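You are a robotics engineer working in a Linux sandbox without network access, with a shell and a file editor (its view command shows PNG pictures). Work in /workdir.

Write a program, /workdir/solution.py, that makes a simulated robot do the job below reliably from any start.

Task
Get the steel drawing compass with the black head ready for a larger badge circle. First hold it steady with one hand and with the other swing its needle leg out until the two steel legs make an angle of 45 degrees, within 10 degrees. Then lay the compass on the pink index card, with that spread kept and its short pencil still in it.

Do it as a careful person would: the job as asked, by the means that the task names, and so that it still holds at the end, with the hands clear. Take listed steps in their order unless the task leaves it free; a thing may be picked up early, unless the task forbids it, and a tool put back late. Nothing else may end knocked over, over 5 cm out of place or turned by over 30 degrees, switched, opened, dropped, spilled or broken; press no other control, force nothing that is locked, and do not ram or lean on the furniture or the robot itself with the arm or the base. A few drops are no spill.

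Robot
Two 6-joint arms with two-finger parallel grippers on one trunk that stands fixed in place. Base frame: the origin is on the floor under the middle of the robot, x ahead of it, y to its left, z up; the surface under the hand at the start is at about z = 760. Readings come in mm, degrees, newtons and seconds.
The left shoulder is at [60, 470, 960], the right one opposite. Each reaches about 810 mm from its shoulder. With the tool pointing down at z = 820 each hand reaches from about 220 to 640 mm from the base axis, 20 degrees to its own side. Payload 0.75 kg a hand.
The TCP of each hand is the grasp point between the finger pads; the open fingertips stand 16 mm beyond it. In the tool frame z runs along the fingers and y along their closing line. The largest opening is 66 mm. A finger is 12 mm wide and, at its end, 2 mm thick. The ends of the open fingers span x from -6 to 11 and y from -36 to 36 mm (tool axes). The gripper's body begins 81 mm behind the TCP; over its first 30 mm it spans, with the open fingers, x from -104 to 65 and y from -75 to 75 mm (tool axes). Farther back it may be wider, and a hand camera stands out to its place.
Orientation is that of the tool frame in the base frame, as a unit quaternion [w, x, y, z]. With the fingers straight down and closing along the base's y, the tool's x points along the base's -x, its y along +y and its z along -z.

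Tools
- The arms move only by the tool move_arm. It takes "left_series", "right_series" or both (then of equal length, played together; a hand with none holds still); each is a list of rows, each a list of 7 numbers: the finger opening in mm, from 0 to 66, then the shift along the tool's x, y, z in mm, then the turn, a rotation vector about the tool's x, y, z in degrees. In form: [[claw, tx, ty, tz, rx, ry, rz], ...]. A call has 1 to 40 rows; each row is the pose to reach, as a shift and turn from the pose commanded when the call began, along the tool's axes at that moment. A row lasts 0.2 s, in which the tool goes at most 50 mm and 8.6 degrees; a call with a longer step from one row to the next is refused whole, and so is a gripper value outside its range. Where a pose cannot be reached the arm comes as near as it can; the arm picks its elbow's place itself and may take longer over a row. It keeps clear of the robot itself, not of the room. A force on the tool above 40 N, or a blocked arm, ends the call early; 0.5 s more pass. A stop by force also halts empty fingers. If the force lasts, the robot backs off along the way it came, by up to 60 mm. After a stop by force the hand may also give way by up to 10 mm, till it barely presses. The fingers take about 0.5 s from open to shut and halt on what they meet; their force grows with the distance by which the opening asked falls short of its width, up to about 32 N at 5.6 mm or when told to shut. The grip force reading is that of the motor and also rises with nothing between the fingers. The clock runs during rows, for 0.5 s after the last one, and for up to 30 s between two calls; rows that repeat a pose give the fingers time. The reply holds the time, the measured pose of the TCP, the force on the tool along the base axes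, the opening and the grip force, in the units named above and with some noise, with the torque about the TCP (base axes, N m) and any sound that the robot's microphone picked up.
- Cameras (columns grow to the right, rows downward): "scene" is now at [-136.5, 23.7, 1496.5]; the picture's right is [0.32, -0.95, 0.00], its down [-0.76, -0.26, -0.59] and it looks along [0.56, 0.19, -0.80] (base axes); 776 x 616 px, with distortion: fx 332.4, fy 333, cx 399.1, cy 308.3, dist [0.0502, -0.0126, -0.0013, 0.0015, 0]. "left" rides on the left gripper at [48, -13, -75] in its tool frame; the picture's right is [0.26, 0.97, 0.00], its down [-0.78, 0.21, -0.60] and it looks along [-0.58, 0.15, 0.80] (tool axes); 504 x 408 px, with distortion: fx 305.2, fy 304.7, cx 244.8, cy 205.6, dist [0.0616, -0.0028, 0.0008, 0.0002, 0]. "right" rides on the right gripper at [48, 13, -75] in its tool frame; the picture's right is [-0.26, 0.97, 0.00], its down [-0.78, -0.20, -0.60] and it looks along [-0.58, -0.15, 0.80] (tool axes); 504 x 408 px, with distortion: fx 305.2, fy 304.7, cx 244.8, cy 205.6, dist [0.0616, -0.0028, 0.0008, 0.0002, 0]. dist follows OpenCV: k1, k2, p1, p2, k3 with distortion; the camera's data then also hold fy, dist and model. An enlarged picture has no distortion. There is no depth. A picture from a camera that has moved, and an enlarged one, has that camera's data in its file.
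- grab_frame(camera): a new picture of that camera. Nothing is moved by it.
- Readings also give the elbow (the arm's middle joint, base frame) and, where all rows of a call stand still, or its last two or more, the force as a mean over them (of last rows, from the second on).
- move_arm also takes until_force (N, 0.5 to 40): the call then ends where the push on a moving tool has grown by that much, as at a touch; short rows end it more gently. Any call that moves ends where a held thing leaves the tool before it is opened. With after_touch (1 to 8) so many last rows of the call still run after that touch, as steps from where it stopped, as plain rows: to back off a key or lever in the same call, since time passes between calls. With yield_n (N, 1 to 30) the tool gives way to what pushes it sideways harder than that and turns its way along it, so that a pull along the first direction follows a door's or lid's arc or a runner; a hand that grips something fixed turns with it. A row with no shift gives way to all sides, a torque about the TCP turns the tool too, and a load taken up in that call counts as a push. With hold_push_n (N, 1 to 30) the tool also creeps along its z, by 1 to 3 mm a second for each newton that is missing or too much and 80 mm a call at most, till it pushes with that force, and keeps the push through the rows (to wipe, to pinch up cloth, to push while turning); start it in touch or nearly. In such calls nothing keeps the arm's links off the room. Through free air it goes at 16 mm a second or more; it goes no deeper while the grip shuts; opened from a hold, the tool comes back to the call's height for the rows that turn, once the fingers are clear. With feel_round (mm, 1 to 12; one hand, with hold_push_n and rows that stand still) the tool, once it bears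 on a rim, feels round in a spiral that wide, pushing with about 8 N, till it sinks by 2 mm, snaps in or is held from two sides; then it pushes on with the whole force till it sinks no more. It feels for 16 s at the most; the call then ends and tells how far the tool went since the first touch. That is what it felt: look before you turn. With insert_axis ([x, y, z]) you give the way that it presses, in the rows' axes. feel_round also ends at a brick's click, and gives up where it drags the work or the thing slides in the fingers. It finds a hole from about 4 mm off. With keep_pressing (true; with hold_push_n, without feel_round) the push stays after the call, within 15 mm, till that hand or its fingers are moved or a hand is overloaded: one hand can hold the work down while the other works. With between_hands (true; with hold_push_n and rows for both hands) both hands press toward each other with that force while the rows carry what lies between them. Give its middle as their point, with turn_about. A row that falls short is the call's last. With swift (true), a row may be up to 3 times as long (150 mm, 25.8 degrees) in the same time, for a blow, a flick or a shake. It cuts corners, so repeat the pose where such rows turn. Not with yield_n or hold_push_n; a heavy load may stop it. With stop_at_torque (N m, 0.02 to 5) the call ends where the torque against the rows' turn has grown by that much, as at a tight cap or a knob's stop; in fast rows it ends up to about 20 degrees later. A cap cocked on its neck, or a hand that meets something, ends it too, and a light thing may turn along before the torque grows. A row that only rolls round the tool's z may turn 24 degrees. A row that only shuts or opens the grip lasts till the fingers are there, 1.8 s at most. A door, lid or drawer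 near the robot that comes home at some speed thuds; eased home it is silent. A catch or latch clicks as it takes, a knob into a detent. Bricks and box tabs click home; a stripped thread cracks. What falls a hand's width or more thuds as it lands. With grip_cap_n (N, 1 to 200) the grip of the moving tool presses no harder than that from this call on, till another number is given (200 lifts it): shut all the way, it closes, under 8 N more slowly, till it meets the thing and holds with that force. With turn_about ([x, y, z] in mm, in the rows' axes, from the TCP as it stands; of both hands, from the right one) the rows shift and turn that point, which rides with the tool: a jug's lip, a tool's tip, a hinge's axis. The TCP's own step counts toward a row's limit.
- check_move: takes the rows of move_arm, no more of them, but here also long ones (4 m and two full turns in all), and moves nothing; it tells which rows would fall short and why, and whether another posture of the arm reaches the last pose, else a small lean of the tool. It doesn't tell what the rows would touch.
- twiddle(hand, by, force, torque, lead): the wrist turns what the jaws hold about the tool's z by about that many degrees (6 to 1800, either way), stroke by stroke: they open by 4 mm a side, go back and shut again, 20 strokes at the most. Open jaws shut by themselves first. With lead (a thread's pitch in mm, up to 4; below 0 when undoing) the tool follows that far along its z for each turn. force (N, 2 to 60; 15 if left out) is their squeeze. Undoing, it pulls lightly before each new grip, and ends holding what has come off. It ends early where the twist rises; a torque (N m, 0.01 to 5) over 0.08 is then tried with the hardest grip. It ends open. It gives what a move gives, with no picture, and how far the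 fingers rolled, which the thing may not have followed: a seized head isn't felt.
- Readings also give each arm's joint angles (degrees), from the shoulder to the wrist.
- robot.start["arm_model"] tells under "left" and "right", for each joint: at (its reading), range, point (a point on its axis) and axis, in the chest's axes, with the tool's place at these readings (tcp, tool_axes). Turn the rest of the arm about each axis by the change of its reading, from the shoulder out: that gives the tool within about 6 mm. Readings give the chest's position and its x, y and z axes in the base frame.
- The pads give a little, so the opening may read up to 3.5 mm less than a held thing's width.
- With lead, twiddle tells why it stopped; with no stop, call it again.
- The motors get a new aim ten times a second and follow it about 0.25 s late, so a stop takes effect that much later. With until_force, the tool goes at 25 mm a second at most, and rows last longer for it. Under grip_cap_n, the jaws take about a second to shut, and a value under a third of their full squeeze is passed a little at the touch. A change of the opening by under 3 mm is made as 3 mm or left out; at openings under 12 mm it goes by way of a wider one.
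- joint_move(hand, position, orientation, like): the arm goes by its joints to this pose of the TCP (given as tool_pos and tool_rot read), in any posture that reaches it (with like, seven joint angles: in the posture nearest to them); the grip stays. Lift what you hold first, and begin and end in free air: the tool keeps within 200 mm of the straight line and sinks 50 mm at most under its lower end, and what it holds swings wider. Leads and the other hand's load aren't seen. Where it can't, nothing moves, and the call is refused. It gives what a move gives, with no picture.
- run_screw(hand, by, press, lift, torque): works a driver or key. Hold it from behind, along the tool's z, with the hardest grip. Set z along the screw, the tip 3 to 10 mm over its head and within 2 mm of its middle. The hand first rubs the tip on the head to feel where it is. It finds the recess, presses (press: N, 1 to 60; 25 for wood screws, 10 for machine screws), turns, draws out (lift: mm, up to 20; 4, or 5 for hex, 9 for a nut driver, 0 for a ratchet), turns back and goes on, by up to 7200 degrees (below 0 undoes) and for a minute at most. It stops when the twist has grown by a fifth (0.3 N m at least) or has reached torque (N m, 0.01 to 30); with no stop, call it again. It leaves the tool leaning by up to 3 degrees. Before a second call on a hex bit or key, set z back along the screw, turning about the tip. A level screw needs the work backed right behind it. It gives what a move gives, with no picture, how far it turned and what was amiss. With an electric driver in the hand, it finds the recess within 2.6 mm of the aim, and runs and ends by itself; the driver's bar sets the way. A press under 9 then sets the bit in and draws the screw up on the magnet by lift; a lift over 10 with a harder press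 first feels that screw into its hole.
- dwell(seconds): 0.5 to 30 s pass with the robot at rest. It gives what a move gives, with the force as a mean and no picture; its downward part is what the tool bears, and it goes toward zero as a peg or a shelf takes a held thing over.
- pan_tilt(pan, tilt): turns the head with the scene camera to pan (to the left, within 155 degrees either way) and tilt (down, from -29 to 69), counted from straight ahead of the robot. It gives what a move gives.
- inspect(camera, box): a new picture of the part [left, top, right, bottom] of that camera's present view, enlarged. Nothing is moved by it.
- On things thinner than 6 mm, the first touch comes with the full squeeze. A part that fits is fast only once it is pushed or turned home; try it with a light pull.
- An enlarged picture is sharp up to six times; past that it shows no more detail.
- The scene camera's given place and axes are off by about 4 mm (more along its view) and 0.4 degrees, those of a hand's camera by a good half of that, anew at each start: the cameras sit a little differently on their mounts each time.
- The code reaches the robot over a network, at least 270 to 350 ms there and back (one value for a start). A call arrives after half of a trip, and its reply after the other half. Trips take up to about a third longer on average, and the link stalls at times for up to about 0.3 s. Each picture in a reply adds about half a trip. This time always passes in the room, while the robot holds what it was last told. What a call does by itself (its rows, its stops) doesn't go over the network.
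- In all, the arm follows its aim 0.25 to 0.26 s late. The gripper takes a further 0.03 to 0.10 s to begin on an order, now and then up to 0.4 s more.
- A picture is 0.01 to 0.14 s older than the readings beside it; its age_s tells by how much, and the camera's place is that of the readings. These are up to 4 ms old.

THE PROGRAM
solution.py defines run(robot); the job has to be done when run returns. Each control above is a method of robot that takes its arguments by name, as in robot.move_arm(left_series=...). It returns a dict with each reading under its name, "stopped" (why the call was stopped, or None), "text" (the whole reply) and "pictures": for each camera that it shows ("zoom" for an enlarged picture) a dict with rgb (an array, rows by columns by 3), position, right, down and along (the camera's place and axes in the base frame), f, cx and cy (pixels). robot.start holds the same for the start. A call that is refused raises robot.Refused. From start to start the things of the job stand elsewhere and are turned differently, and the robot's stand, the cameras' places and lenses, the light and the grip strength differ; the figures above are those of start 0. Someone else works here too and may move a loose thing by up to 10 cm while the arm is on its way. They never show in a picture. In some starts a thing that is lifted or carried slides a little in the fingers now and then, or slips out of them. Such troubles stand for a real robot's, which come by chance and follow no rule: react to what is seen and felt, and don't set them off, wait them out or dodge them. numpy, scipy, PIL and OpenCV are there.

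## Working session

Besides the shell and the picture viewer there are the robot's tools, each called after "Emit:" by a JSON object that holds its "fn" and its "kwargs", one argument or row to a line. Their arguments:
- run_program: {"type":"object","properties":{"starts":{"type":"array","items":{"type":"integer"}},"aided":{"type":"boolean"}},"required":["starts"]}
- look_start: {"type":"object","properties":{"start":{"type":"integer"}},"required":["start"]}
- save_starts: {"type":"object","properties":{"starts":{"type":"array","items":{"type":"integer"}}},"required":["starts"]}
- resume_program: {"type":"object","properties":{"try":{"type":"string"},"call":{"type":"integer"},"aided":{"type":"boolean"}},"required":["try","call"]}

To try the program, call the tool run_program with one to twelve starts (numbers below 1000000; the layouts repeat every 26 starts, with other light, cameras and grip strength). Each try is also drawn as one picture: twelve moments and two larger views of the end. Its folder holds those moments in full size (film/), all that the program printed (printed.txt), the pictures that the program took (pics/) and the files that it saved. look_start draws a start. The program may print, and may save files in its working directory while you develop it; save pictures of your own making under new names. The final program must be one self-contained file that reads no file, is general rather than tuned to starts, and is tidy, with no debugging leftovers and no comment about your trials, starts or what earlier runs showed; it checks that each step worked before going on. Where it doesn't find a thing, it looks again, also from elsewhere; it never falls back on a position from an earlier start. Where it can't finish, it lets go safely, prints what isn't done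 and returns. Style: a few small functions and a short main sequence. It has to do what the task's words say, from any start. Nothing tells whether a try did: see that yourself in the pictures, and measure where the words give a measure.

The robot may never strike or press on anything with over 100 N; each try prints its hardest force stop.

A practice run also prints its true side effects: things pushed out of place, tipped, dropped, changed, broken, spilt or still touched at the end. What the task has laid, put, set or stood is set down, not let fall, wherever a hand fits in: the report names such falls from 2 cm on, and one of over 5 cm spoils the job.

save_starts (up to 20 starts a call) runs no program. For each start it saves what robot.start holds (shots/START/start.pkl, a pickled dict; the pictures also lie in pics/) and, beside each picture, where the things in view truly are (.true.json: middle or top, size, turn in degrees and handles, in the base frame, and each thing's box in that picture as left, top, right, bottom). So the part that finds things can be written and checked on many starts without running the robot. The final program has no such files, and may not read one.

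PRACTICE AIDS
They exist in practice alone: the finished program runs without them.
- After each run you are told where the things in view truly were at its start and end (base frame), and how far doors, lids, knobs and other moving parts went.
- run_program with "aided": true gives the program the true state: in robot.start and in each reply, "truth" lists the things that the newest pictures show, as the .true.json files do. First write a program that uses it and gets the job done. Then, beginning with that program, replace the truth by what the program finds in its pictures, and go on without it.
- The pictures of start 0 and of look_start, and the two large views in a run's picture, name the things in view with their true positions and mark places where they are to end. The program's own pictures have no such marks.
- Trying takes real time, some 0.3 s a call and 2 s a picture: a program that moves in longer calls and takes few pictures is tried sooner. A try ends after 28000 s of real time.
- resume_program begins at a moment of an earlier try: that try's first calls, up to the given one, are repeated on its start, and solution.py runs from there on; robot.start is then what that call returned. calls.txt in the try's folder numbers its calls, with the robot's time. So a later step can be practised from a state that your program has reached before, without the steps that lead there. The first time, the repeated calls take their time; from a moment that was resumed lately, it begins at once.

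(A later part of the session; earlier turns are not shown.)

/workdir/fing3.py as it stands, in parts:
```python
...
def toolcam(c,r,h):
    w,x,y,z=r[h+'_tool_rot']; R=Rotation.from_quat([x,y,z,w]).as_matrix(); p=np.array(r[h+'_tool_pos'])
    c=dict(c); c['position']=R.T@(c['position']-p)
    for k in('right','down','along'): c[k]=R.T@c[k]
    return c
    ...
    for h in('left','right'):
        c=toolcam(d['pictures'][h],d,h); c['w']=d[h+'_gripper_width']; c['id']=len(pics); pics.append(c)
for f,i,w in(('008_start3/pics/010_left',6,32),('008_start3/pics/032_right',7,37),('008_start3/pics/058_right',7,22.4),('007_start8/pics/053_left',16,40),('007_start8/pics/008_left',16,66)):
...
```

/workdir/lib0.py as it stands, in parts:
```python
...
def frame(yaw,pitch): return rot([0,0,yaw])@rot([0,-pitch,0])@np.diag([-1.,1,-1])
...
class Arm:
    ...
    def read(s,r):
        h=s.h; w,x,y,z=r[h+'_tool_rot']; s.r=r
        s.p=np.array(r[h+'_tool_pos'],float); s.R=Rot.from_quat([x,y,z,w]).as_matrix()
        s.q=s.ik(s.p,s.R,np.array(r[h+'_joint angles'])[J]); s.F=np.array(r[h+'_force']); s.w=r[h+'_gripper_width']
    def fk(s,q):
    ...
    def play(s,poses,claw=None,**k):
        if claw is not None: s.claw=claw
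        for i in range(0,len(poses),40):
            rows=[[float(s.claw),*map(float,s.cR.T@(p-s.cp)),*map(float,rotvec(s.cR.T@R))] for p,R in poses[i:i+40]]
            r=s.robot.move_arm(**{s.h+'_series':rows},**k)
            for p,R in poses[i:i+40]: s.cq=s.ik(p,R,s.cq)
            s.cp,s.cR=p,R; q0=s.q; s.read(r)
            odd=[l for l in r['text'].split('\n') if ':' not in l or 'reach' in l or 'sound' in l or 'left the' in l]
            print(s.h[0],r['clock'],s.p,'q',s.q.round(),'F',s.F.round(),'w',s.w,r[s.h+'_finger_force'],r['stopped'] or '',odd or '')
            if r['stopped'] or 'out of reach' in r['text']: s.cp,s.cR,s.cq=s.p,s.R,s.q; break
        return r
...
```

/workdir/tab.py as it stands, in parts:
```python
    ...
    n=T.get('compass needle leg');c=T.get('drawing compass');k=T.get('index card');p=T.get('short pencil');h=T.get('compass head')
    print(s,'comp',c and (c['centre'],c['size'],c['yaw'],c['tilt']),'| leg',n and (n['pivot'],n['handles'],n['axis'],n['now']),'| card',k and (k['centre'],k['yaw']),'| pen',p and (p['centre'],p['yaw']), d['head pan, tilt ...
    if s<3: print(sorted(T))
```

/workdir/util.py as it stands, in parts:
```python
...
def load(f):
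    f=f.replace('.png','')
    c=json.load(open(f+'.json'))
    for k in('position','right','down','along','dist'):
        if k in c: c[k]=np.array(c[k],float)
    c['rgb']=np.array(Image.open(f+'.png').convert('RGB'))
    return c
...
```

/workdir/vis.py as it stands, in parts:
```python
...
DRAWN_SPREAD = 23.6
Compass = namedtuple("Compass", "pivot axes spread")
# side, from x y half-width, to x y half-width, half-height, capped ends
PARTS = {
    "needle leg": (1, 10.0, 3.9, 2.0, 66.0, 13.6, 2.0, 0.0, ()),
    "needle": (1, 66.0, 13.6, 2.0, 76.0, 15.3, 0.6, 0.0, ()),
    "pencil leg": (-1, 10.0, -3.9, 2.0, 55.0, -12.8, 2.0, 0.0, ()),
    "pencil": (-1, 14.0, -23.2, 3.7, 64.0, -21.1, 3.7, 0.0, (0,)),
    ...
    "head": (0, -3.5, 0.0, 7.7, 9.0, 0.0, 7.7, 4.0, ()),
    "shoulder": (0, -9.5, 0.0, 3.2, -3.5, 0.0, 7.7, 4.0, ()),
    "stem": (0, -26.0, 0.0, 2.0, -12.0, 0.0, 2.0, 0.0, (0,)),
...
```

View /workdir/pics/m.png

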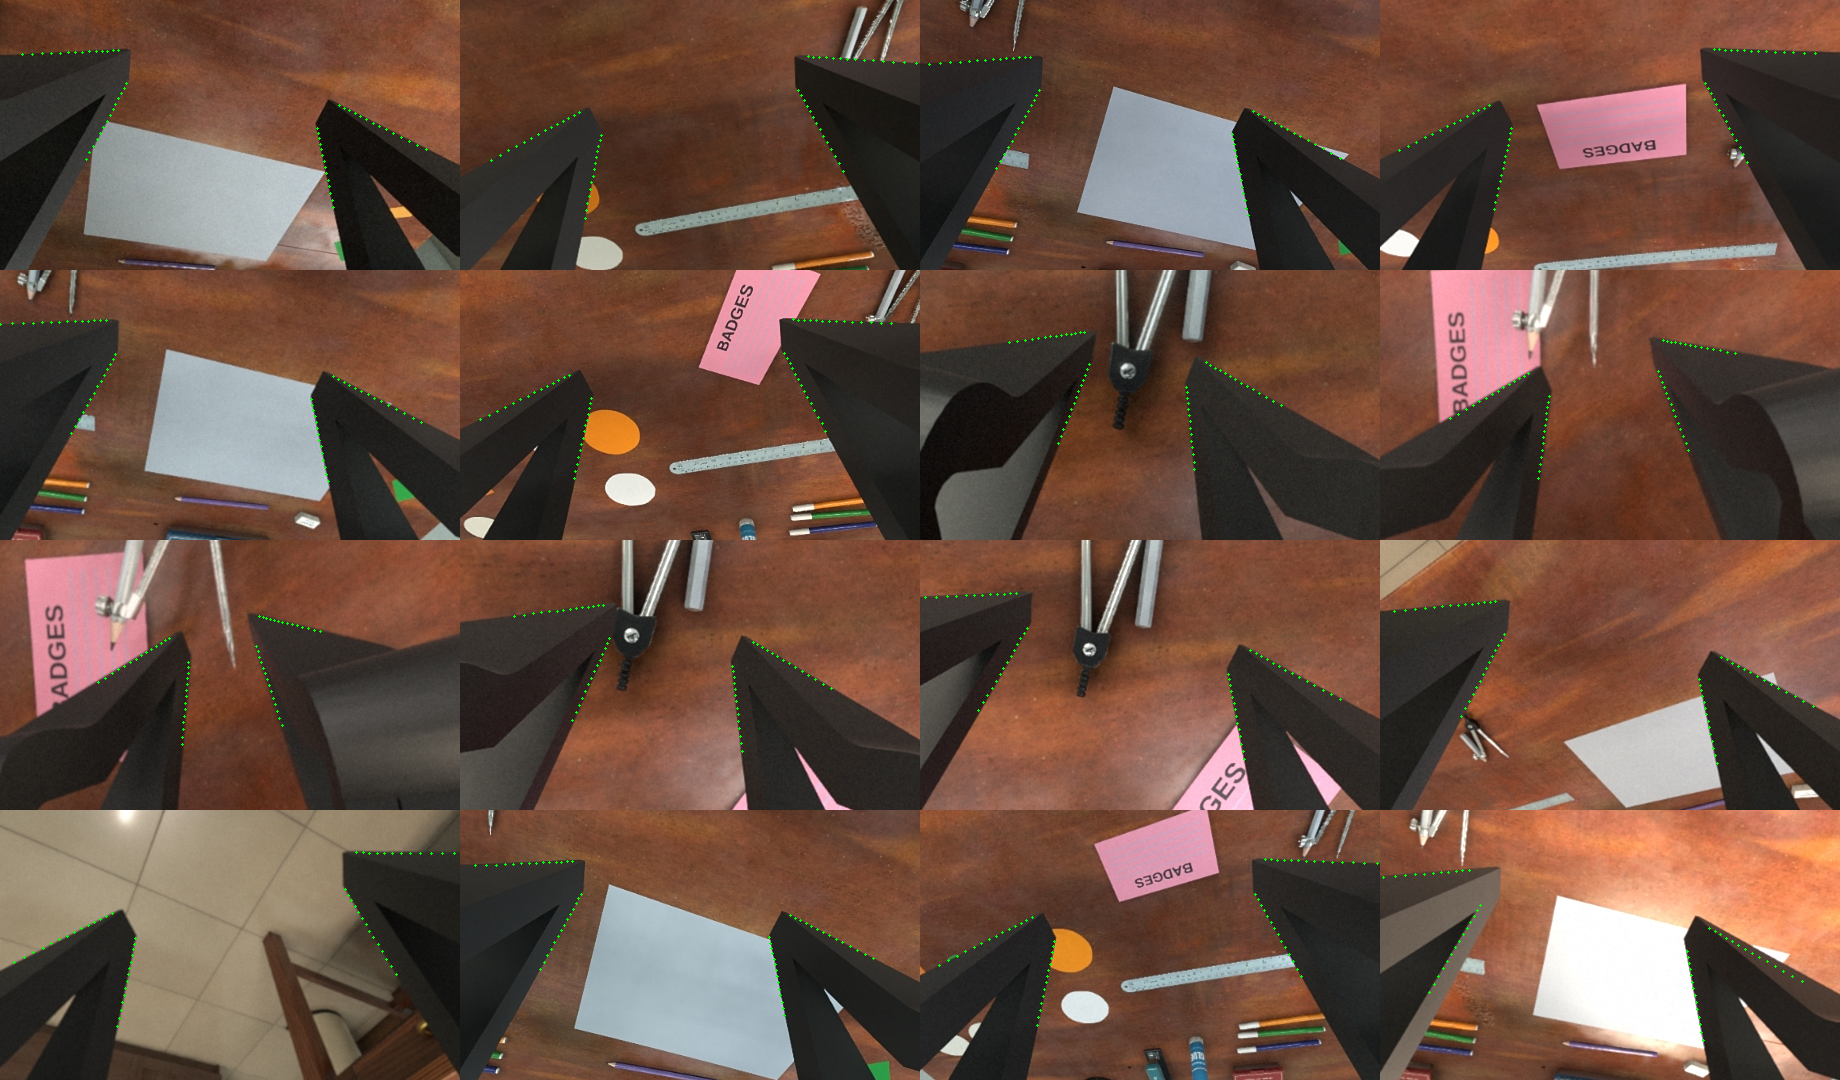

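```bash
cd /workdir && cat > main.py <<'EOF'
"""Spread the steel drawing compass with two hands, then lay it on the pink index card.

One hand holds the compass by its head a little above the desk. The other lowers a finger between
the legs and swings the needle leg out by closing its gripper. Units: mm and degrees, base frame.
"""
from collections import namedtuple
from itertools import product

import cv2
import numpy as np
from numpy.linalg import norm
from scipy.ndimage import gaussian_filter1d
from scipy.spatial.transform import Rotation

UP = np.array([0.0, 0.0, 1.0])
DESK_Z = 760.0
TARGET_SPREAD = 45.0
HOVER, CARRY = 80.0, 30.0
HOLD_LEAN = 30.0
HEAD_OPENING = 30.0
CARD_HALF = np.array([63.5, 38.0])

# The compass lies in its own x-y plane: hinge at the origin, legs along x, needle leg towards y.
# A part is a tapered bar from (x, y, half width) to (x, y, half width), round unless it has a
# half height. Its side tells which leg it swings with.
Part = namedtuple("Part", "side start end half_height capped", defaults=(0.0, False))
DRAWN_SPREAD = 23.6
PARTS = {
    "needle leg": Part(1, (10, 3.9, 2), (66, 13.6, 2)),
    "needle": Part(1, (66, 13.6, 2), (76, 15.3, 0.6)),
    "pencil leg": Part(-1, (10, -3.9, 2), (55, -12.8, 2)),
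    "pencil": Part(-1, (15, -23.2, 3.7), (64, -21.1, 3.7), capped=True),
    "nut": Part(-1, (67, -27, 5.5), (67.2, -30.5, 5.5)),
    "head": Part(0, (-3.5, 0, 7.7), (9, 0, 7.7), 4.0),
    "shoulder": Part(0, (-9.5, 0, 3.2), (-3.5, 0, 7.7), 4.0),
    "stem": Part(0, (-26, 0, 2), (-12, 0, 2), capped=True),
}
EXTREMES = [(0, -27, 0), (0, -3, 8), (1, 81, 16), (-1, 86, -20), (-1, 67, -32), (-1, 14, -27)]
MIDDLE = np.array([28.0, -7.0, 0.0])
PIVOT_HEIGHT = 5.0

# The robot: link lengths, two edges of a shut finger and the gripper's corners (tool frame).
UPPER_ARM, FOREARM, HAND = 306.0, 300.0, 200.0
FINGER_EDGES = np.array([[[-2.7, 0.5, 16], [-13.4, 3.4, -14]], [[6.7, 3, 16], [12.9, 15.8, -14]]])
GRIPPER_CORNERS = np.array([(0, 0, 16), *product((-104, 65), (-75, 75), (-81, -125))])
PLATFORM_X, PLATFORM_Z = 200.0, 835.0


class Setback(Exception):
    """A step did not work; the hands are cleared and the desk is looked at again."""


# ---------------------------------------------------------------- geometry

def turn(degrees):
    return cv2.Rodrigues(np.radians(np.asarray(degrees, float)))[0]


def turn_of(axes):
    return Rotation.from_matrix(axes).as_rotvec(degrees=True)


def unit(vectors):
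    return vectors / norm(vectors, axis=-1, keepdims=True)


def wrap(angle):
    return (angle + 180) % 360 - 180


def bearing(vector):
    return np.degrees(np.arctan2(vector[1], vector[0]))


def swung(side, x, y, spread):
    """A point of the drawn compass at another spread."""
    return turn(UP * side * (spread - DRAWN_SPREAD) / 2) @ [x, y, 0]


class Pose(namedtuple("Pose", "position yaw lean")):
    """A hand that points down, its camera side towards yaw, leaning back from there by lean."""

    @property
    def axes(self):
        return turn(UP * self.yaw) @ turn([0, -self.lean, 0]) * [1, -1, -1]

    def raised(self, height):
        return self._replace(position=self.position + height * UP)


class Compass(namedtuple("Compass", "pivot axes spread")):
    @property
    def heading(self):
        return bearing(self.axes[:, 0])

    @property
    def middle(self):
        return self.pivot + self.axes @ MIDDLE

    @property
    def needle_side(self):
        return np.sign(self.axes[2, 2])

    def placed(self, pivot, heading):
        """The same compass lying level at another place."""
        return Compass(np.asarray(pivot, float), turn(UP * heading) * [1, self.needle_side, self.needle_side],
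                       self.spread)

    def is_spread(self, within):
        return abs(self.spread - TARGET_SPREAD) <= within

    def span_on(self, card):
        """Least and greatest coordinates of the compass along the card's sides."""
        points = np.array([self.pivot + self.axes @ swung(*point, self.spread) for point in EXTREMES])
        points = ((points - card.centre) @ turn(UP * card.yaw))[:, :2]
        return points.min(axis=0), points.max(axis=0)

    def overhang(self, card):
        return (np.abs(self.span_on(card)) - CARD_HALF).max()


class Grasp(namedtuple("Grasp", "twist lean seat")):
    """The hand's yaw from the compass's heading, its lean, and the hinge's place in the tool frame."""

    def pose_for(self, compass):
        pose = Pose(compass.pivot, compass.heading + self.twist, self.lean)
        return pose._replace(position=compass.pivot - pose.axes @ self.seat)


Card = namedtuple("Card", "centre yaw")
Desk = namedtuple("Desk", "compass card free_spots")


# ---------------------------------------------------------------- pictures

def project(picture, points):
    offset = points - picture["position"]
    depth = np.maximum(offset @ picture["along"], 1.0)
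    x, y = offset @ picture["right"] / depth, offset @ picture["down"] / depth
    k1, k2, p1, p2, k3 = picture.get("dist", np.zeros(5))
    r = np.minimum(x * x + y * y, 3.0)
    bulge = 1 + r * (k1 + r * (k2 + r * k3))
    u = x * bulge + 2 * p1 * x * y + p2 * (r + 2 * x * x)
    v = y * bulge + 2 * p2 * x * y + p1 * (r + 2 * y * y)
    return np.stack([picture["cx"] + picture["f"] * u, picture["cy"] + picture.get("fy", picture["f"]) * v], -1)


def sample(picture, image, points):
    pixels = project(picture, points).astype(np.float32)
    return cv2.remap(image, pixels, None, cv2.INTER_LINEAR, borderValue=np.nan)


def top_view(picture, image, centre, half, scale):
    """The image on a level grid round centre, and that grid."""
    x, y = (np.arange(-(h // scale), h // scale + 1) * scale for h in half)
    grid = centre + np.stack(np.broadcast_arrays(x, y[:, None], 0.0), -1)
    return np.nan_to_num(sample(picture, image, grid)), grid


def channels(picture):
    return cv2.split(cv2.GaussianBlur(picture["rgb"].astype(np.float32), (0, 0), 0.7))


def warmth(picture):
    """High on wood and card, low on steel, black plastic and the fingers; and the red channel."""
    red, green, blue = channels(picture)
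    return red - np.minimum(green, blue), red


def pink_or_wood(picture):
    """1 where the picture is pink, -1 where it shows wood, 0 elsewhere."""
    red, green, blue = channels(picture)
    reddish = (red - green > 0.14 * red) & (red - green > 12)
    bluish = blue - green > -0.08 * (red - green)
    return np.float32(reddish & bluish & (green > 0.48 * red) & (blue < red)) - (reddish & ~bluish)


def best_matches(view, grid, stencils, count=1, penalty=0.0):
    """Yield the grid point, stencil index and score of the best matches that lie apart."""
    best, which = np.full(view.shape, -np.inf), np.zeros(view.shape, int)
    for index, stencil in enumerate(stencils):
        score = cv2.filter2D(view, -1, stencil, borderType=cv2.BORDER_CONSTANT) - penalty
        which[score > best] = index
        best = np.maximum(best, score)
    for _ in range(count):
        cell = np.unravel_index(best.argmax(), best.shape)
        yield grid[cell], which[cell], best[cell]
        best[norm(grid - grid[cell], axis=-1) < 50] = -np.inf


def silhouette(polygons, scale):
    size = int(90 / scale)
    mask = np.zeros((2 * size + 1, 2 * size + 1), np.uint8)
    for corners in polygons:
        cv2.fillConvexPoly(mask, np.int32((corners[:, :2] / scale + size) * 16), 255, cv2.LINE_AA, 4)
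    return mask.astype(np.float32) / 255


def find_edges(picture, image, points, normals, reach):
    """Along each normal: the offset of the image's sharpest rise, its height, and whether it is in view."""
    offsets = np.arange(-reach - 1.0, reach + 1.01, 0.2)
    profiles = sample(picture, image, points[:, None] + offsets[:, None] * normals[:, None])
    in_view = np.isfinite(profiles[:, np.abs(offsets) < 0.9]).all(axis=1)
    rises = gaussian_filter1d(np.nan_to_num(profiles[:, 6:] - profiles[:, :-6]), 1.0, axis=1)
    offsets = offsets[3:-3]
    best = np.argmax(rises * np.exp(-0.35 * (offsets / reach) ** 2), axis=1)
    peak = np.maximum(rises, 1e-6) ** 2 * (np.abs(offsets - offsets[best, None]) < 0.7)
    return peak @ offsets / peak.sum(axis=1), rises[np.arange(len(best)), best], in_view


def robust_step(slopes, offsets, weights, drift, sigmas, scale):
    """A least-squares step that discounts outliers and keeps the drift from the first guess small."""
    step = np.zeros(len(sigmas))
    for _ in range(4):
        weighted = slopes.T * weights / (1 + ((offsets - slopes @ step) / scale) ** 2) / 0.6 ** 2
        step = np.linalg.solve(weighted @ slopes + np.diag(sigmas ** -2), weighted @ offsets - drift / sigmas ** 2)
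    return step


def camera_shift(picture, position, axes, opening):
    """How far a hand camera sits from its given place, told by the fingers' outline; None if unclear."""
    warm, red = warmth(picture)
    background = np.maximum(warm / np.percentile(warm, 75) - 0.15, red / np.percentile(red, 75) - 0.65)
    background = np.clip(background / 0.35, 0, 1).astype(np.float32)
    points, normals = [], []
    for side in (1, -1):
        edges = position + (FINGER_EDGES + [0, opening / 2, 0]) * [1, side, 1] @ axes.T
        for tip, root in edges:
            normal = unit(np.cross(root - tip, tip - picture["position"]))
            points += list(np.linspace(tip, root, 15)[1:])
            normals += [normal * np.sign(normal @ (tip + root - 2 * edges.mean(axis=(0, 1))))] * 14
    points, normals, shift = np.array(points), np.array(normals), np.zeros(3)
    for reach in (7, 5, 3, 2, 1, 1):
        offsets, rises, in_view = find_edges(picture, background, points + shift, normals, reach)
        weights = np.clip(2 * rises, 0, 1) ** 2 * in_view
        shift += robust_step(normals, offsets, weights, shift, np.full(3, 3.0), reach / 3)
    return -axes.T @ shift if np.mean((weights > 0.25) & (np.abs(offsets) < 0.5)) > 0.7 else None


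# ---------------------------------------------------------------- the compass and the card in pictures

def bars(compass):
    """Yield each part's name, shape, two ends and the direction across it."""
    for name, part in PARTS.items():
        start, end = (compass.pivot + compass.axes @ swung(part.side, x, y, compass.spread)
                      for x, y, _ in (part.start, part.end))
        yield name, part, start, end, np.cross(compass.axes[:, 2], unit(end - start))


def outline(compass, eye):
    """Points on the compass's outline as seen from eye, their outward normals and their parts' names."""
    up, points, normals, names = compass.axes[:, 2], [], [], []
    for name, part, start, end, across in bars(compass):
        share = np.linspace(0.1, 0.9, 3 + int(norm(end - start) / 3))[:, None]
        core, flare = start + share * (end - start), part.end[2] - part.start[2]
        width = part.start[2] + share * flare
        boxy = part.half_height > 0
        edges = [(core + boxy * width * out, end - start + flare * out, out, width * (not boxy), part.half_height)
                 for out in (across, -across)]
        if part.capped:
            rim = start + np.linspace(-0.4, 0.4, 4)[:, None] * part.start[2] * across
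            edges.append((rim, across, start - end, 0, 0.9 * part.start[2]))
        for line, tangent, outward, radius, height in edges:
            normal = unit(np.cross(tangent, line - eye))
            normal *= np.sign(normal @ outward)[:, None]
            points += list(line + radius * normal + height * np.sign(normal @ up)[:, None] * up)
            normals += list(normal)
            names += [name] * len(line)
    return np.array(points), np.array(normals), np.array(names)


def compass_stencil(compass, scale):
    shape = silhouette([np.array([start + part.start[2] * across, end + part.end[2] * across,
                                  end - part.end[2] * across, start - part.start[2] * across]) - compass.middle
                        for _, part, start, end, across in bars(compass)], scale)
    shape = cv2.GaussianBlur(shape / shape.sum(), (0, 0), 0.8 / scale)
    return shape - cv2.GaussianBlur(shape, (0, 0), 6 / scale)


def match_compass(picture, shapes, centre, half, scale, count=1):
    """The likeliest places of any of the shapes, as thin colourless things, with their middle near centre."""
    warm, red = warmth(picture)
    tint, grid = top_view(picture, np.maximum(warm, 0) / (red + 15), centre, np.add(half, 70), scale)
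    disc = cv2.getStructuringElement(cv2.MORPH_ELLIPSE, (int(12 / scale) * 2 + 1,) * 2)
    ground = cv2.morphologyEx(tint, cv2.MORPH_CLOSE, disc)
    too_far = (np.abs(grid - centre)[..., :2] > half).any(axis=-1)
    stencils = (compass_stencil(shape, scale) for shape in shapes)
    matches = best_matches((ground - tint) / np.maximum(ground, 0.15), grid, stencils, count, too_far)
    return [shapes[index]._replace(pivot=point - shapes[index].axes @ MIDDLE) for point, index, _ in matches]


def fit_compass(picture, guess, height_doubt):
    """Pull the guess onto the picture's edges. Also gives the share of each part's outline that fits."""
    warm, _ = warmth(picture)
    sigmas, compass = np.array([20, 20, height_doubt, 3, 3, 20, 20.0]), guess
    for reach in (3, 3, 2.4, 2, 1.4, 1.4, 1, 1, 1, 1):
        points, normals, names = outline(compass, picture["position"])
        offsets, rises, in_view = find_edges(picture, warm, points, normals, reach)
        if in_view.sum() < 30:
            return guess, dict.fromkeys(PARTS, 0.0)
        ground = np.percentile(np.nan_to_num(sample(picture, warm, (points + 3 * normals)[None, in_view])), 70)
        weights = np.clip(rises / (0.35 * max(ground, 12)), 0, 1) ** 2 * in_view
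        levers = np.radians(np.cross(points - compass.pivot, normals))
        swings = levers @ compass.axes[:, 2] * [PARTS[name].side / 2 for name in names]
        drift = np.r_[compass.pivot - guess.pivot, turn_of(compass.axes @ guess.axes.T), compass.spread - guess.spread]
        step = robust_step(np.column_stack([normals, levers, swings]), offsets, weights, drift, sigmas, reach / 2.5)
        compass = Compass(compass.pivot + step[:3], turn(step[3:6]) @ compass.axes, compass.spread + step[6])
    fits = (weights > 0.25) & (np.abs(offsets) < 0.7)
    return compass, {name: fits[names == name].sum() / max(in_view[names == name].sum(), 4) for name in PARTS}


def find_compass(picture, guess, within, spread_within=0, height_doubt=5):
    """The compass, with its pencil, near the guess; None if the picture does not show it there."""
    shapes = [Compass(guess.pivot, turn(UP * yaw) @ guess.axes, guess.spread + change)
              for yaw in range(-12, 13, 4) for change in range(-spread_within, spread_within + 1, 4)]
    match, = match_compass(picture, shapes, guess.middle, (within, within), 1.0)
    compass, fits = fit_compass(picture, match, height_doubt)
    shares = [fits[name] for name in ("needle leg", "pencil leg", "pencil")]
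    return compass if min(shares) > 0.35 and np.mean(shares) > 0.6 else None


def card_stencil(yaw, scale):
    corners = np.array([(1, 1), (1, -1), (-1, -1), (-1, 1)])
    face, rimmed = (silhouette([corners * half @ turn(UP * yaw)[:2, :2].T], scale)
                    for half in (CARD_HALF - scale / 2, CARD_HALF + 10))
    return (2 * face - rimmed) / face.sum()


def find_card(picture, centre, half, least):
    """The card, as a pink oblong with wood round it, if it scores at least that much; else None."""
    colours, yaws = pink_or_wood(picture), np.arange(0, 180, 10)
    for scale in (3.0, 1.0):
        view, grid = top_view(picture, colours, centre, np.add(half, 90), scale)
        remoteness = norm(grid - centre, axis=-1) * 1e-4
        (centre, index, score), = best_matches(view, grid, (card_stencil(yaw, scale) for yaw in yaws), 1, remoteness)
        card, half, yaws = Card(centre, yaws[index]), (10, 10), yaws[index] + np.arange(-9, 10, 1.5)
    pink = (top_view(picture, colours, centre, (90, 90), 1.0)[0] > 0) * np.maximum(card_stencil(card.yaw, 1.0), 0)
    return card if min(score, pink.sum()) >= least else None


def free_spots(picture, compass):
    """Places with bare desk all round, nearest to the compass first."""
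    view, grid = top_view(picture, pink_or_wood(picture), compass.middle, (400, 400), 3.0)
    distance = norm(grid - compass.middle, axis=-1)
    bare = cv2.medianBlur(np.uint8((view < 0) | (view == 0) & (distance < 65)), 3)
    roomy = 3.0 * cv2.distanceTransform(np.pad(bare, 1), cv2.DIST_L2, 5)[1:-1, 1:-1] > 65
    return sorted(grid[::7, ::7][roomy[::7, ::7]], key=lambda spot: norm(spot - compass.middle))


# ---------------------------------------------------------------- an arm

class Arm:
    """Moves one hand to measured poses despite joint friction, and keeps track of what it holds."""

    def __init__(self, robot, name):
        self.robot, self.name = robot, name
        self.side = 1 if name == "left" else -1
        self.shoulder = np.array([60.0, 470.0 * self.side, 960.0])
        self.lag = np.zeros((3, 6))  # how far each joint trails its aim when rising [1] and falling [-1]
        self.opening, self.camera_shift, self.desk_z = 66.0, np.zeros(3), DESK_Z
        self.load = self.grasp = self.origin = self.other = None
        self.read(robot.start)
        self.aim = self.joints
        self.calibrated(robot.start["pictures"][name])

    def read(self, reply):
        position = np.array(reply[self.name + "_tool_pos"], float)
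        self.axes = Rotation.from_quat(np.roll(reply[self.name + "_tool_rot"], -1)).as_matrix()
        self.pose = Pose(position, bearing(self.axes[:, 1]) + 90, np.degrees(np.arcsin(self.axes[2, 0])))
        self.joints = self.joints_at(position, self.axes)
        self.width, self.angles = reply[self.name + "_gripper_width"], reply[self.name + "_joint angles"]

    def joints_at(self, position, axes):
        wrist = position - HAND * axes[:, 2] - self.shoulder
        elbow = np.arccos(np.clip((wrist @ wrist - UPPER_ARM ** 2 - FOREARM ** 2) / (2 * UPPER_ARM * FOREARM), -1, 1))
        rise = np.arctan2(FOREARM * np.sin(elbow), UPPER_ARM + FOREARM * np.cos(elbow))
        waist, shoulder, elbow = bearing(wrist), np.degrees(np.arccos(unit(wrist)[2]) - rise), np.degrees(elbow)
        forearm = turn(UP * waist) @ turn([0, shoulder + elbow, 0])
        return np.r_[waist, shoulder, elbow, Rotation.from_matrix(forearm.T @ axes).as_euler("ZYZ", degrees=True)]

    def tool_at(self, joints):
        upper_arm = turn(UP * joints[0]) @ turn([0, joints[1], 0])
        forearm = upper_arm @ turn([0, joints[2], 0])
        axes = forearm @ Rotation.from_euler("ZYZ", joints[3:], degrees=True).as_matrix()
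        return self.shoulder + (UPPER_ARM * upper_arm + FOREARM * forearm + HAND * axes)[:, 2], axes

    def route(self, start, goal):
        """Poses from start to goal, on an arc round the shoulder."""
        ends = []
        for position, yaw, lean in (start, goal):
            offset = position - self.shoulder
            ends.append([norm(offset[:2]), offset[2], bearing(offset), yaw - bearing(offset), lean])
        change = np.subtract(ends[1], ends[0])
        change[2:] = wrap(change[2:])
        count = int(norm(change / [28, 28, 3, 6, 6])) + 1
        return [Pose(self.shoulder + turn(UP * waist) @ [radius, 0, height], waist + roll, lean)
                for radius, height, waist, roll, lean in np.linspace(ends[0], ends[0] + change, count + 1)[1:]]

    def slack(self, pose):
        """The least room, in mm or degrees, to the arm's reach, its wrist's stops and the robot's platform."""
        axes = pose.axes
        stretch = UPPER_ARM + FOREARM - 8 - norm(pose.position - HAND * axes[:, 2] - self.shoulder)
        corners = pose.position + GRIPPER_CORNERS @ axes.T
        room = min(stretch, np.maximum(corners[:, 0] - PLATFORM_X, corners[:, 2] - PLATFORM_Z).min())
        if room < 0:
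            return room
        *_, twist, bend, roll = self.joints_at(pose.position, axes)
        return min(room, 130 - abs(twist), 3 * (bend - 8), 3 * (123 - bend), 173 - abs(roll))

    def reaches(self, start, goal, margin=0):
        if self.slack(goal) < margin:
            return False
        route = self.route(start, goal)
        rolls = [self.joints_at(pose.position, pose.axes)[5] for pose in [start] + route]
        return np.abs(np.diff(rolls)).max() < 90 and min(map(self.slack, route)) > -2

    def play(self, aims):
        """Send joint aims as rows of move_arm."""
        path = [self.aim]
        for aim in aims:
            (here, here_axes), (there, there_axes) = self.tool_at(path[-1]), self.tool_at(aim)
            count = int(max(norm(there - here) / 40, norm(turn_of(here_axes.T @ there_axes)) / 7.5)) + 1
            path += list(np.linspace(path[-1], aim, count + 1)[1:])
        for first in range(1, len(path), 23):
            here, here_axes = self.tool_at(self.aim)
            rows = [np.r_[self.opening, (there - here) @ here_axes, turn_of(here_axes.T @ there_axes)].tolist()
                    for there, there_axes in map(self.tool_at, path[first:first + 23])]
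            reply = self.robot.move_arm(**{self.name + "_series": rows})
            self.read(reply)
            self.aim = path[first + len(rows) - 1]
            if reply["stopped"] or "out of reach" in reply["text"]:
                self.aim = self.joints
                self.jump(self.pose.position, self.axes)
                raise Setback(f"the {self.name} hand stopped short: {reply['stopped'] or 'out of reach'}")

    def jump(self, position, axes):
        """Go by the joints, which also makes the commanded pose known exactly."""
        orientation = np.roll(Rotation.from_matrix(axes).as_quat(), 1)
        self.read(self.robot.joint_move(hand=self.name, position=position.tolist(),
                                        orientation=orientation.tolist(), like=list(self.angles)))
        self.aim = self.joints_at(position, axes)

    def follow(self, poses, learn=True):
        """Pass through the poses, aiming each joint beyond its goal by its lag."""
        joints, ways, aims = self.joints, np.zeros(6, int), []
        for pose in poses:
            goal = self.joints_at(pose.position, pose.axes)
            moves = np.abs(goal - joints) > 0.07
            ways = np.where(moves, np.sign(goal - joints), ways).astype(int)
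            joints = np.where(moves, goal, joints)
            aims.append(np.where(ways, joints + self.lag[ways, range(6)], self.aim))
        self.play(aims)
        if learn:
            self.lag[ways, range(6)] = np.clip(self.aim - self.joints, -3.5, 3.5)

    def go(self, pose, within=1.5):
        if not self.reaches(self.pose, pose):
            raise Setback(f"the {self.name} hand can't get there")
        for _ in range(5):
            self.follow(self.route(self.pose, pose))
            if norm(self.pose.position - pose.position) < within:
                break

    def grip(self, opening):
        self.opening = float(opening)
        self.play([self.aim])

    def touch_down(self, pose, doubt):
        """Sink towards the pose in small steps until the desk stops the fingertips."""
        self.follow(self.route(self.pose, pose.raised(doubt)))
        for height in np.arange(doubt - 2, -doubt - 10, -2):
            before, goal = self.pose.position[2], pose.raised(height)
            self.follow([goal], learn=False)
            if self.pose.position[2] > max(before - 1, goal.position[2] + 1.5):
                self.desk_z = self.pose.position[2] - 15.5
                return
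        raise Setback("no desk under the fingers")

    def rise(self, height):
        self.follow(self.route(self.pose, self.pose.raised(height)))

    def rest_pose(self, x=380, y=385):
        position = np.array([x, y * self.side, 980.0])
        return Pose(position, bearing(self.shoulder - position), 0.0)

    def park(self, *place):
        pose = self.rest_pose(*place)
        if norm(self.pose.position - pose.position) > 30:
            if self.pose.position[2] < DESK_Z + 120:
                self.rise(DESK_Z + 130 - self.pose.position[2])
            self.opening = 66.0
            self.follow(self.route(self.pose, pose))
            self.jump(pose.position, pose.axes)

    def calibrated(self, picture):
        shift = camera_shift(picture, self.pose.position, self.axes, self.width) if self.width > 60 else None
        if shift is not None:
            self.camera_shift = shift
        return dict(picture, position=picture["position"] + self.axes @ self.camera_shift)

    def look(self):
        reply = self.robot.grab_frame(camera=self.name)
        self.read(reply)
        return self.calibrated(reply["pictures"][self.name])

    def sight(self, guess, within, **doubts):
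        """The compass as this hand's camera and readings place it."""
        compass = find_compass(self.look(), guess, within, **doubts)
        if compass is None:
            raise Setback(f"the {self.name} hand doesn't see the compass where it should be")
        return compass

    def holds(self):
        return self.opening == 0 and 10 < self.width < 19

    def carried(self):
        return Compass(self.pose.position + self.axes @ self.load.pivot, self.axes @ self.load.axes, self.load.spread)

    def take_on(self, compass):
        seat = (compass.pivot - self.pose.position) @ self.axes
        self.load = Compass(seat, self.axes.T @ compass.axes, compass.spread)
        self.grasp = Grasp(wrap(self.pose.yaw - compass.heading), self.grasp.lean, seat)

    def check_load(self, spread_within=4):
        """Measure how the compass sits in the fingers."""
        compass = self.sight(self.carried(), 10, spread_within=spread_within, height_doubt=3)
        if not self.holds():
            raise Setback("the compass is not held by its head")
        self.take_on(compass)
        return compass


# ---------------------------------------------------------------- planning

def grasps(arms, compass):
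    """Yield the ways to take the compass by its head that are within reach, best first."""
    for lean, twist, arm in product((HOLD_LEAN, 15.0, 0.0), (0, 9, -9), arms):
        tilt = Pose(None, 0, lean).axes
        grasp = Grasp(twist, lean, np.array([3, 0, 12]) - 2.5 * tilt[0])
        pose = grasp.pose_for(compass)
        if arm.slack(pose) >= 10 and arm.reaches(arm.rest_pose(), pose.raised(HOVER), 10):
            yield arm, grasp


def sweep_pose(compass):
    """The pose and opening from which closing the fingers brings the needle leg to its place."""
    radius, shut_at = 58, TARGET_SPREAD + 10 * np.sign(TARGET_SPREAD - compass.spread)
    pose = Pose(None, compass.heading + 180 + 18 * compass.needle_side, HOLD_LEAN)
    spot = compass.pivot + compass.axes @ turn(UP * shut_at / 2) @ [radius, 0, 0]
    opening = radius * np.radians(abs(shut_at - compass.spread)) + 16
    return pose._replace(position=spot - pose.axes @ [3, 0, 7]), min(opening, 66)


def meeting_pose(holder, start, grasp, compass):
    """The nearest pose of the holding hand at which the other hand gets at the needle leg, or None."""
    def effort(place):
        x, y, heading = place
        return norm([x, y] - start.position[:2]) + abs(wrap(heading + grasp.twist - start.yaw))

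    if grasp.lean != HOLD_LEAN:
        return None
    for x, y, heading in sorted(product(range(320, 450, 30), range(-150, 151, 25), range(-100, 101, 10)), key=effort):
        there = compass.placed([x, y, holder.desk_z + PIVOT_HEIGHT + CARRY], heading)
        pose, (sweep, _) = grasp.pose_for(there), sweep_pose(there)
        if (holder.other.slack(sweep) >= 35 and holder.reaches(start, pose, 20)
                and holder.other.reaches(holder.other.rest_pose(), sweep.raised(HOVER), 20)):
            return pose
    return None


def card_pose(holder, start, grasp, compass, card, overhang=2, margin=15):
    """The reachable pose that lays the compass best within the card's edges, or None."""
    places = []
    for heading in np.arange(0, 360, 4) + card.yaw:
        there = compass.placed([*card.centre[:2], holder.desk_z + PIVOT_HEIGHT], heading)
        offset = turn(UP * card.yaw) @ [*np.mean(there.span_on(card), axis=0), 0]
        places.append(there._replace(pivot=there.pivot - offset))
    for there in sorted(places, key=lambda place: place.overhang(card)):
        pose = grasp.pose_for(there)
        if (there.overhang(card) <= overhang and holder.slack(pose) >= margin
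                and holder.reaches(start, pose.raised(CARRY), margin)):
            return pose
    return None


def prospects(arm, grasp, compass, card):
    """2 if the job can be finished with this grasp, 1 if only the leg can be swung, else 0."""
    pose, grasp = grasp.pose_for(compass).raised(CARRY), grasp._replace(twist=0)
    if compass.is_spread(6):
        return 2 * (card_pose(arm, pose, grasp, compass, card) is not None)
    pose = meeting_pose(arm, pose, grasp, compass)
    if pose is None:
        return 0
    return 1 + (card_pose(arm, pose, grasp, compass._replace(spread=TARGET_SPREAD), card) is not None)


def relay_pose(holder, desk, card):
    """A pose that lays the compass on bare desk so that a new grasp can go on from there."""
    compass = holder.carried()
    for spot, change in product(desk.free_spots, sorted(range(-160, 161, 20), key=abs)):
        there = compass.placed([0, 0, 0], compass.heading + change)
        there = there._replace(pivot=[*spot[:2], holder.desk_z + PIVOT_HEIGHT] - there.middle)
        pose = holder.grasp.pose_for(there)
        if (norm((spot - card.centre)[:2]) > 110 and holder.slack(pose) >= 15
                and holder.reaches(holder.pose, pose.raised(CARRY), 15)
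                and any(arm.slack(grasp.pose_for(there)) >= 35 and grasp[:2] == (0, HOLD_LEAN)
                        and prospects(arm, grasp, there, card)
                        for arm, grasp in grasps((holder, holder.other), there))):
            return pose
    return holder.origin


# ---------------------------------------------------------------- the steps of the job

SEARCH_AREA = np.array([500.0, 0.0, DESK_Z]), (380, 900)


def scene(robot):
    return robot.grab_frame(camera="scene")["pictures"]["scene"]


def spot_compass(robot, picture):
    """Search the scene picture for the compass and confirm it in an enlarged one."""
    shapes = [Compass(np.zeros(3), turn(UP * heading) @ turn([flip, 0, 0]), spread)
              for heading, flip, spread in product(range(0, 360, 10), (0, 180), (24, 45))]
    centre, half = SEARCH_AREA
    for guess in match_compass(picture, shapes, centre + PIVOT_HEIGHT * UP, half, 2.0, count=4):
        size = np.array([130, 104])
        corner = np.clip(project(picture, guess.middle) - size / 2, 0, picture["rgb"].shape[1::-1] - size)
        zoom = robot.inspect(camera="scene", box=np.r_[corner, corner + size].astype(int).tolist())
        compass = find_compass(zoom["pictures"]["zoom"], guess, 10, spread_within=16, height_doubt=1)
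        if compass:
            return compass
    return None


def survey(robot, arms):
    """Find the compass and the card, with the hands and the head elsewhere if need be."""
    pan, tilt = robot.start["head pan, tilt"]
    for aside, place in product((0, 30, -30), ((380, 385), (300, 150))):
        for arm in arms:
            arm.park(*place)
        robot.pan_tilt(pan=pan + aside, tilt=tilt)
        picture = scene(robot)
        card = find_card(picture, *SEARCH_AREA, least=0.6)
        compass = card and spot_compass(robot, picture)
        if compass:
            return Desk(compass, card, free_spots(picture, compass))
    return None


def pick_up(arms, desk):
    """Take the compass by its head and lift it. Returns the arm that holds it."""
    compass = desk.compass
    arm, grasp = max(grasps(arms, compass), key=lambda way: prospects(*way, compass, desk.card), default=(None, None))
    if arm is None:
        raise Setback("the compass lies out of reach")
    arm.other.park()
    pose = grasp.pose_for(compass)
    for height, within, opening in ((HOVER, 40, 66), (CARRY, 12, HEAD_OPENING)):
        arm.opening = opening
        arm.go(pose.raised(height))
        compass = arm.sight(compass, within, height_doubt=within / 3)
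        pose = grasp.pose_for(compass)
        if not arm.reaches(arm.pose, pose, 3):
            pose = grasp._replace(twist=arm.pose.yaw - compass.heading).pose_for(compass)
    arm.go(pose.raised(CARRY - 8))
    arm.touch_down(pose, 8)
    arm.origin, arm.grasp = arm.pose, grasp
    arm.take_on(compass)
    arm.grip(0)
    arm.check_load()
    arm.go(arm.origin.raised(CARRY), 3)
    return arm


def sweep(holder, swinger, compass):
    """Lower a finger beside the needle leg and close the gripper in steps until the spread is right."""
    pose, opening = sweep_pose(compass)
    for height, within, swinger.opening in ((50, 35, 66), (24, 10, opening)):
        swinger.go(pose.raised(height))
        compass = swinger.sight(compass, within, height_doubt=within / 3)._replace(spread=holder.load.spread)
        pose, _ = sweep_pose(compass)
    swinger.go(pose.raised(20))
    swinger.go(pose, 2)
    way = np.sign(TARGET_SPREAD - compass.spread)
    while way * (TARGET_SPREAD - holder.load.spread) > 1.5 and swinger.opening > 8:
        swinger.grip(max(swinger.opening - np.clip(abs(TARGET_SPREAD - holder.load.spread), 3.5, 20), 5))
        holder.check_load(spread_within=16)
    swinger.grip(max(opening - 10, swinger.opening))
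    swinger.go(pose.raised(35), 8)


def swing_leg(holder):
    """Hold the compass still between the arms and bring its needle leg to the wanted spread."""
    pose = meeting_pose(holder, holder.pose, holder.grasp, holder.carried())
    if pose is None:
        return
    holder.go(pose, 3)
    for _ in range(3):
        compass = holder.check_load(spread_within=12)
        if compass.is_spread(4):
            break
        sweep(holder, holder.other, compass)
    holder.other.park()


def aim_at_card(robot, holder, card):
    """Carry the compass over the card. Returns the pose that lays it there, or None, and the card."""
    for _ in range(3):
        card = find_card(scene(robot), *SEARCH_AREA, least=0.6) or card
        pose = card_pose(holder, holder.pose, holder.grasp, holder.carried(), card)
        while pose:
            holder.go(pose.raised(CARRY), 3)
            compass = holder.check_load()
            seen = find_card(holder.look(), np.r_[card.centre[:2], holder.desk_z], (30, 30), least=0.25)
            if seen is None:
                break
            card, pose = seen, card_pose(holder, holder.pose, holder.grasp, compass, seen, overhang=8, margin=3)
            if pose and norm((pose.position - holder.pose.position)[:2]) < 25:
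                return pose, card
        else:
            break
    return None, card


def put_down(holder, pose):
    holder.go(pose.raised(CARRY))
    holder.touch_down(pose, 14)
    holder.grip(HEAD_OPENING)
    holder.load = None
    holder.rise(CARRY)


def clear_hands(robot, arms):
    """Withdraw an empty hand first, then lay a held compass back where it was taken."""
    for arm in sorted(arms, key=Arm.holds):
        try:
            if arm.holds():
                put_down(arm, arm.origin)
            elif arm.opening < HEAD_OPENING:
                arm.grip(HEAD_OPENING)
            arm.park()
        except (Setback, robot.Refused) as trouble:
            print("While clearing the hands:", trouble)


def what_is_left(desk):
    if desk is None:
        return "the compass with its pencil and the card were not both found"
    if not desk.compass.is_spread(7):
        return f"the legs stand at {desk.compass.spread:.0f} degrees"
    if desk.compass.overhang(desk.card) > 10:
        return "the compass does not lie on the card"
    return None


def run(robot):
    arms = Arm(robot, "left"), Arm(robot, "right")
    arms[0].other, arms[1].other = arms[::-1]
    desk = survey(robot, arms)
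    for _ in range(8):
        if desk is None or not what_is_left(desk):
            break
        try:
            holder = pick_up(arms, desk)
            if not holder.carried().is_spread(6):
                swing_leg(holder)
            pose, card = aim_at_card(robot, holder, desk.card) if holder.load.is_spread(6) else (None, desk.card)
            put_down(holder, pose or relay_pose(holder, desk, card))
        except (Setback, robot.Refused) as trouble:
            print("Setback:", trouble)
        clear_hands(robot, arms)
        desk = survey(robot, arms)
    print("Not done: " + what_is_left(desk) if what_is_left(desk) else
          f"Done: the compass lies on the card, spread to {desk.compass.spread:.0f} degrees.")
EOF
cat > t3.py <<'EOF'
from main import *
import main,pickle,json,time,sys
np.set_printoptions(precision=1,suppress=True,linewidth=200)
class Rb: pass
for s in (map(int,sys.argv[1:]) if sys.argv[1:] else range(26)):
    d=pickle.load(open(f'shots/{s}/start.pkl','rb')); rb=Rb(); rb.start=d
    T={t['name']:t for c in['scene','left','right'] for t in json.load(open(f'shots/{s}/pics/000_{c}.true.json'))['things']}
    arms=Arm(rb,'left'),Arm(rb,'right'); arms[0].other,arms[1].other=arms[::-1]
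    t0=time.time(); pic=d['pictures']['scene']
    card=find_card(pic,*SEARCH_AREA,least=0.1); t1=time.time()
    tc=T['index card']; 
    if s==0: print(tc, arms[0].joints, arms[0].angles, arms[0].pose)
    cc=np.array(tc.get('middle') or tc.get('top'),float)
    piv=np.array(T['compass head']['pivot'],float)
    comp=Compass(piv,turn(UP*(27.5 if s%26==6 else -17.5)),23.6)
    ways=[(a.name,g.twist,g.lean,prospects(a,g,comp,card)) for a,g in grasps(arms,comp)]
    print(s,arms[0].camera_shift,arms[1].camera_shift,'card',card.centre[:2],(card.centre-cc)[:2],round(card.yaw),tc.get('turn'),find_card(pic,*SEARCH_AREA,least=0.6) is not None,round(t1-t0,1),max(ways,key=lambda w:w[3]),len(ways),len(free_spots(pic,comp)),round(time.time()-t1,1))
EOF
time python t3.py
```

```text
{'name': 'index card', 'centre': [331.0, -35.0, 761.0], 'size': [127.0, 76.0, 2.0], 'yaw': -107.0, 'tilt': 0, 'foot_top_z': [760.0, 762.0]} [-40.8  19.9  81.    0.1  79.6 -40.7] [40.7, 8.7, 0.0, 92.2, 0.0, 79.7, 40.6] Pose(position=array([360.8, 211.2, 990.9]), yaw=np.float64(179.88403257288365), lean=np.float64(0.34422616426994046))
0 [-0.  -0.3 -3.1] [ 1.1 -2.5  3. ] card [335. -38.] [nan nan] 73 None True 0.3 ('right', 9, 30.0, 1) 10 246 1.6
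1 [ 1.3  1.3 -0.6] [-1.2  0.8  0.4] card [395. -69.] [nan nan] 90 None True 0.3 ('left', 9, 30.0, 0) 7 174 0.7
2 [-0.2  2.6 -0.8] [-1.1  1.2  0.3] card [419. -79.] [nan nan] 148 None True 0.3 ('left', 9, 30.0, 0) 7 220 0.7
3 [-1.4  2.2 -0.9] [0.8 2.1 0.7] card [ 372. -173.] [nan nan] 144 None True 0.4 ('left', 9, 30.0, 0) 7 235 0.8
4 [-1.5 -1.9 -1.1] [-2.   0.6  0.4] card [ 422. -182.] [nan nan] 58 None True 0.3 ('right', 9, 30.0, 2) 9 222 0.8
5 [-0.2  1.9  4. ] [3.3 0.9 3. ] card [ 412. -144.] [nan nan] 74 None True 0.3 ('left', 9, 30.0, 0) 7 179 0.7Traceback (most recent call last):
  File "/workdir/t3.py", line 17, in <module>
    print(s,arms[0].camera_shift,arms[1].camera_shift,'card',card.centre[:2],(card.centre-cc)[:2],round(card.yaw),tc.get('turn'),find_card(pic,*SEARCH_AREA,least=0.6) is not None,round(t1-t0,1),max(ways,key=lambda w:w[3]),len(ways),len(free_spots(pic,comp)),round(time.time()-t1,1))
                                                                                                                                                                                                  ~~~^^^^^^^^^^^^^^^^^^^^^^^^
ValueError: max() iterable argument is empty

real	0m8.965s
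user	0m7.949s
sys	0m0.323s
```

```bash
cd /workdir && cp main.py solution.py && cat >> solution.py <<'EOF'

def run(robot):
    import pickle
    np.set_printoptions(precision=2,suppress=True,linewidth=200)
    arms = Arm(robot, "left"), Arm(robot, "right")
    for a in arms:
        p=a.rest_pose()
        r=robot.joint_move(hand=a.name,position=p.position.tolist(),orientation=np.roll(Rotation.from_matrix(p.axes).as_quat(), 1).tolist(),like=list(a.angles))
        a.read(r); a.aim=a.joints_at(p.position,p.axes)
        print(r['clock'],a.pose,a.aim-a.joints,r['text'][:200])
    for a in arms:
        for dz in (-60,-20,20,60):
            t=a.pose._replace(position=a.pose.position+[dz/2,0,dz]); a.follow(a.route(a.pose,t)); print(a.name,dz,a.pose.position-t.position,a.aim-a.joints)
        p0=a.pose.position; a.jump(a.pose.position,a.axes); print('jump',a.pose.position-p0,a.aim-a.joints,robot.dwell(seconds=.5)['clock'])
    out=[]
    for a in arms[:1]:
        for y in (100,300):
          for lean,z in ((30,776),(30,806),(30,856),(15,776),(0,776)):
            for yaw in (-40,-20,0,20,45,70,90,135,180):
                g=Pose(np.array([400.,y,z]),yaw,lean)
                route=a.route(a.pose,g._replace(position=g.position+[0,0,100]))
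                route=route[::3]+[g,g._replace(position=np.array([100.,y,z]))]
                here,ax=a.tool_at(a.aim)
                rows=[np.r_[30,(p.position-here)@ax,turn_of(ax.T@p.axes)].tolist() for p in route]
                t=robot.check_move(**{a.name+'_series':rows})['text']
                out.append((a.name,y,lean,z,yaw,len(rows),t))
    pickle.dump(out,open('cm.pkl','wb'))
EOF
sed -i "s/tc.get('middle') or tc.get('top')/tc['centre']/; s/tc.get('turn')/tc['yaw']%180/" t3.py
```

```text
(no output)
```

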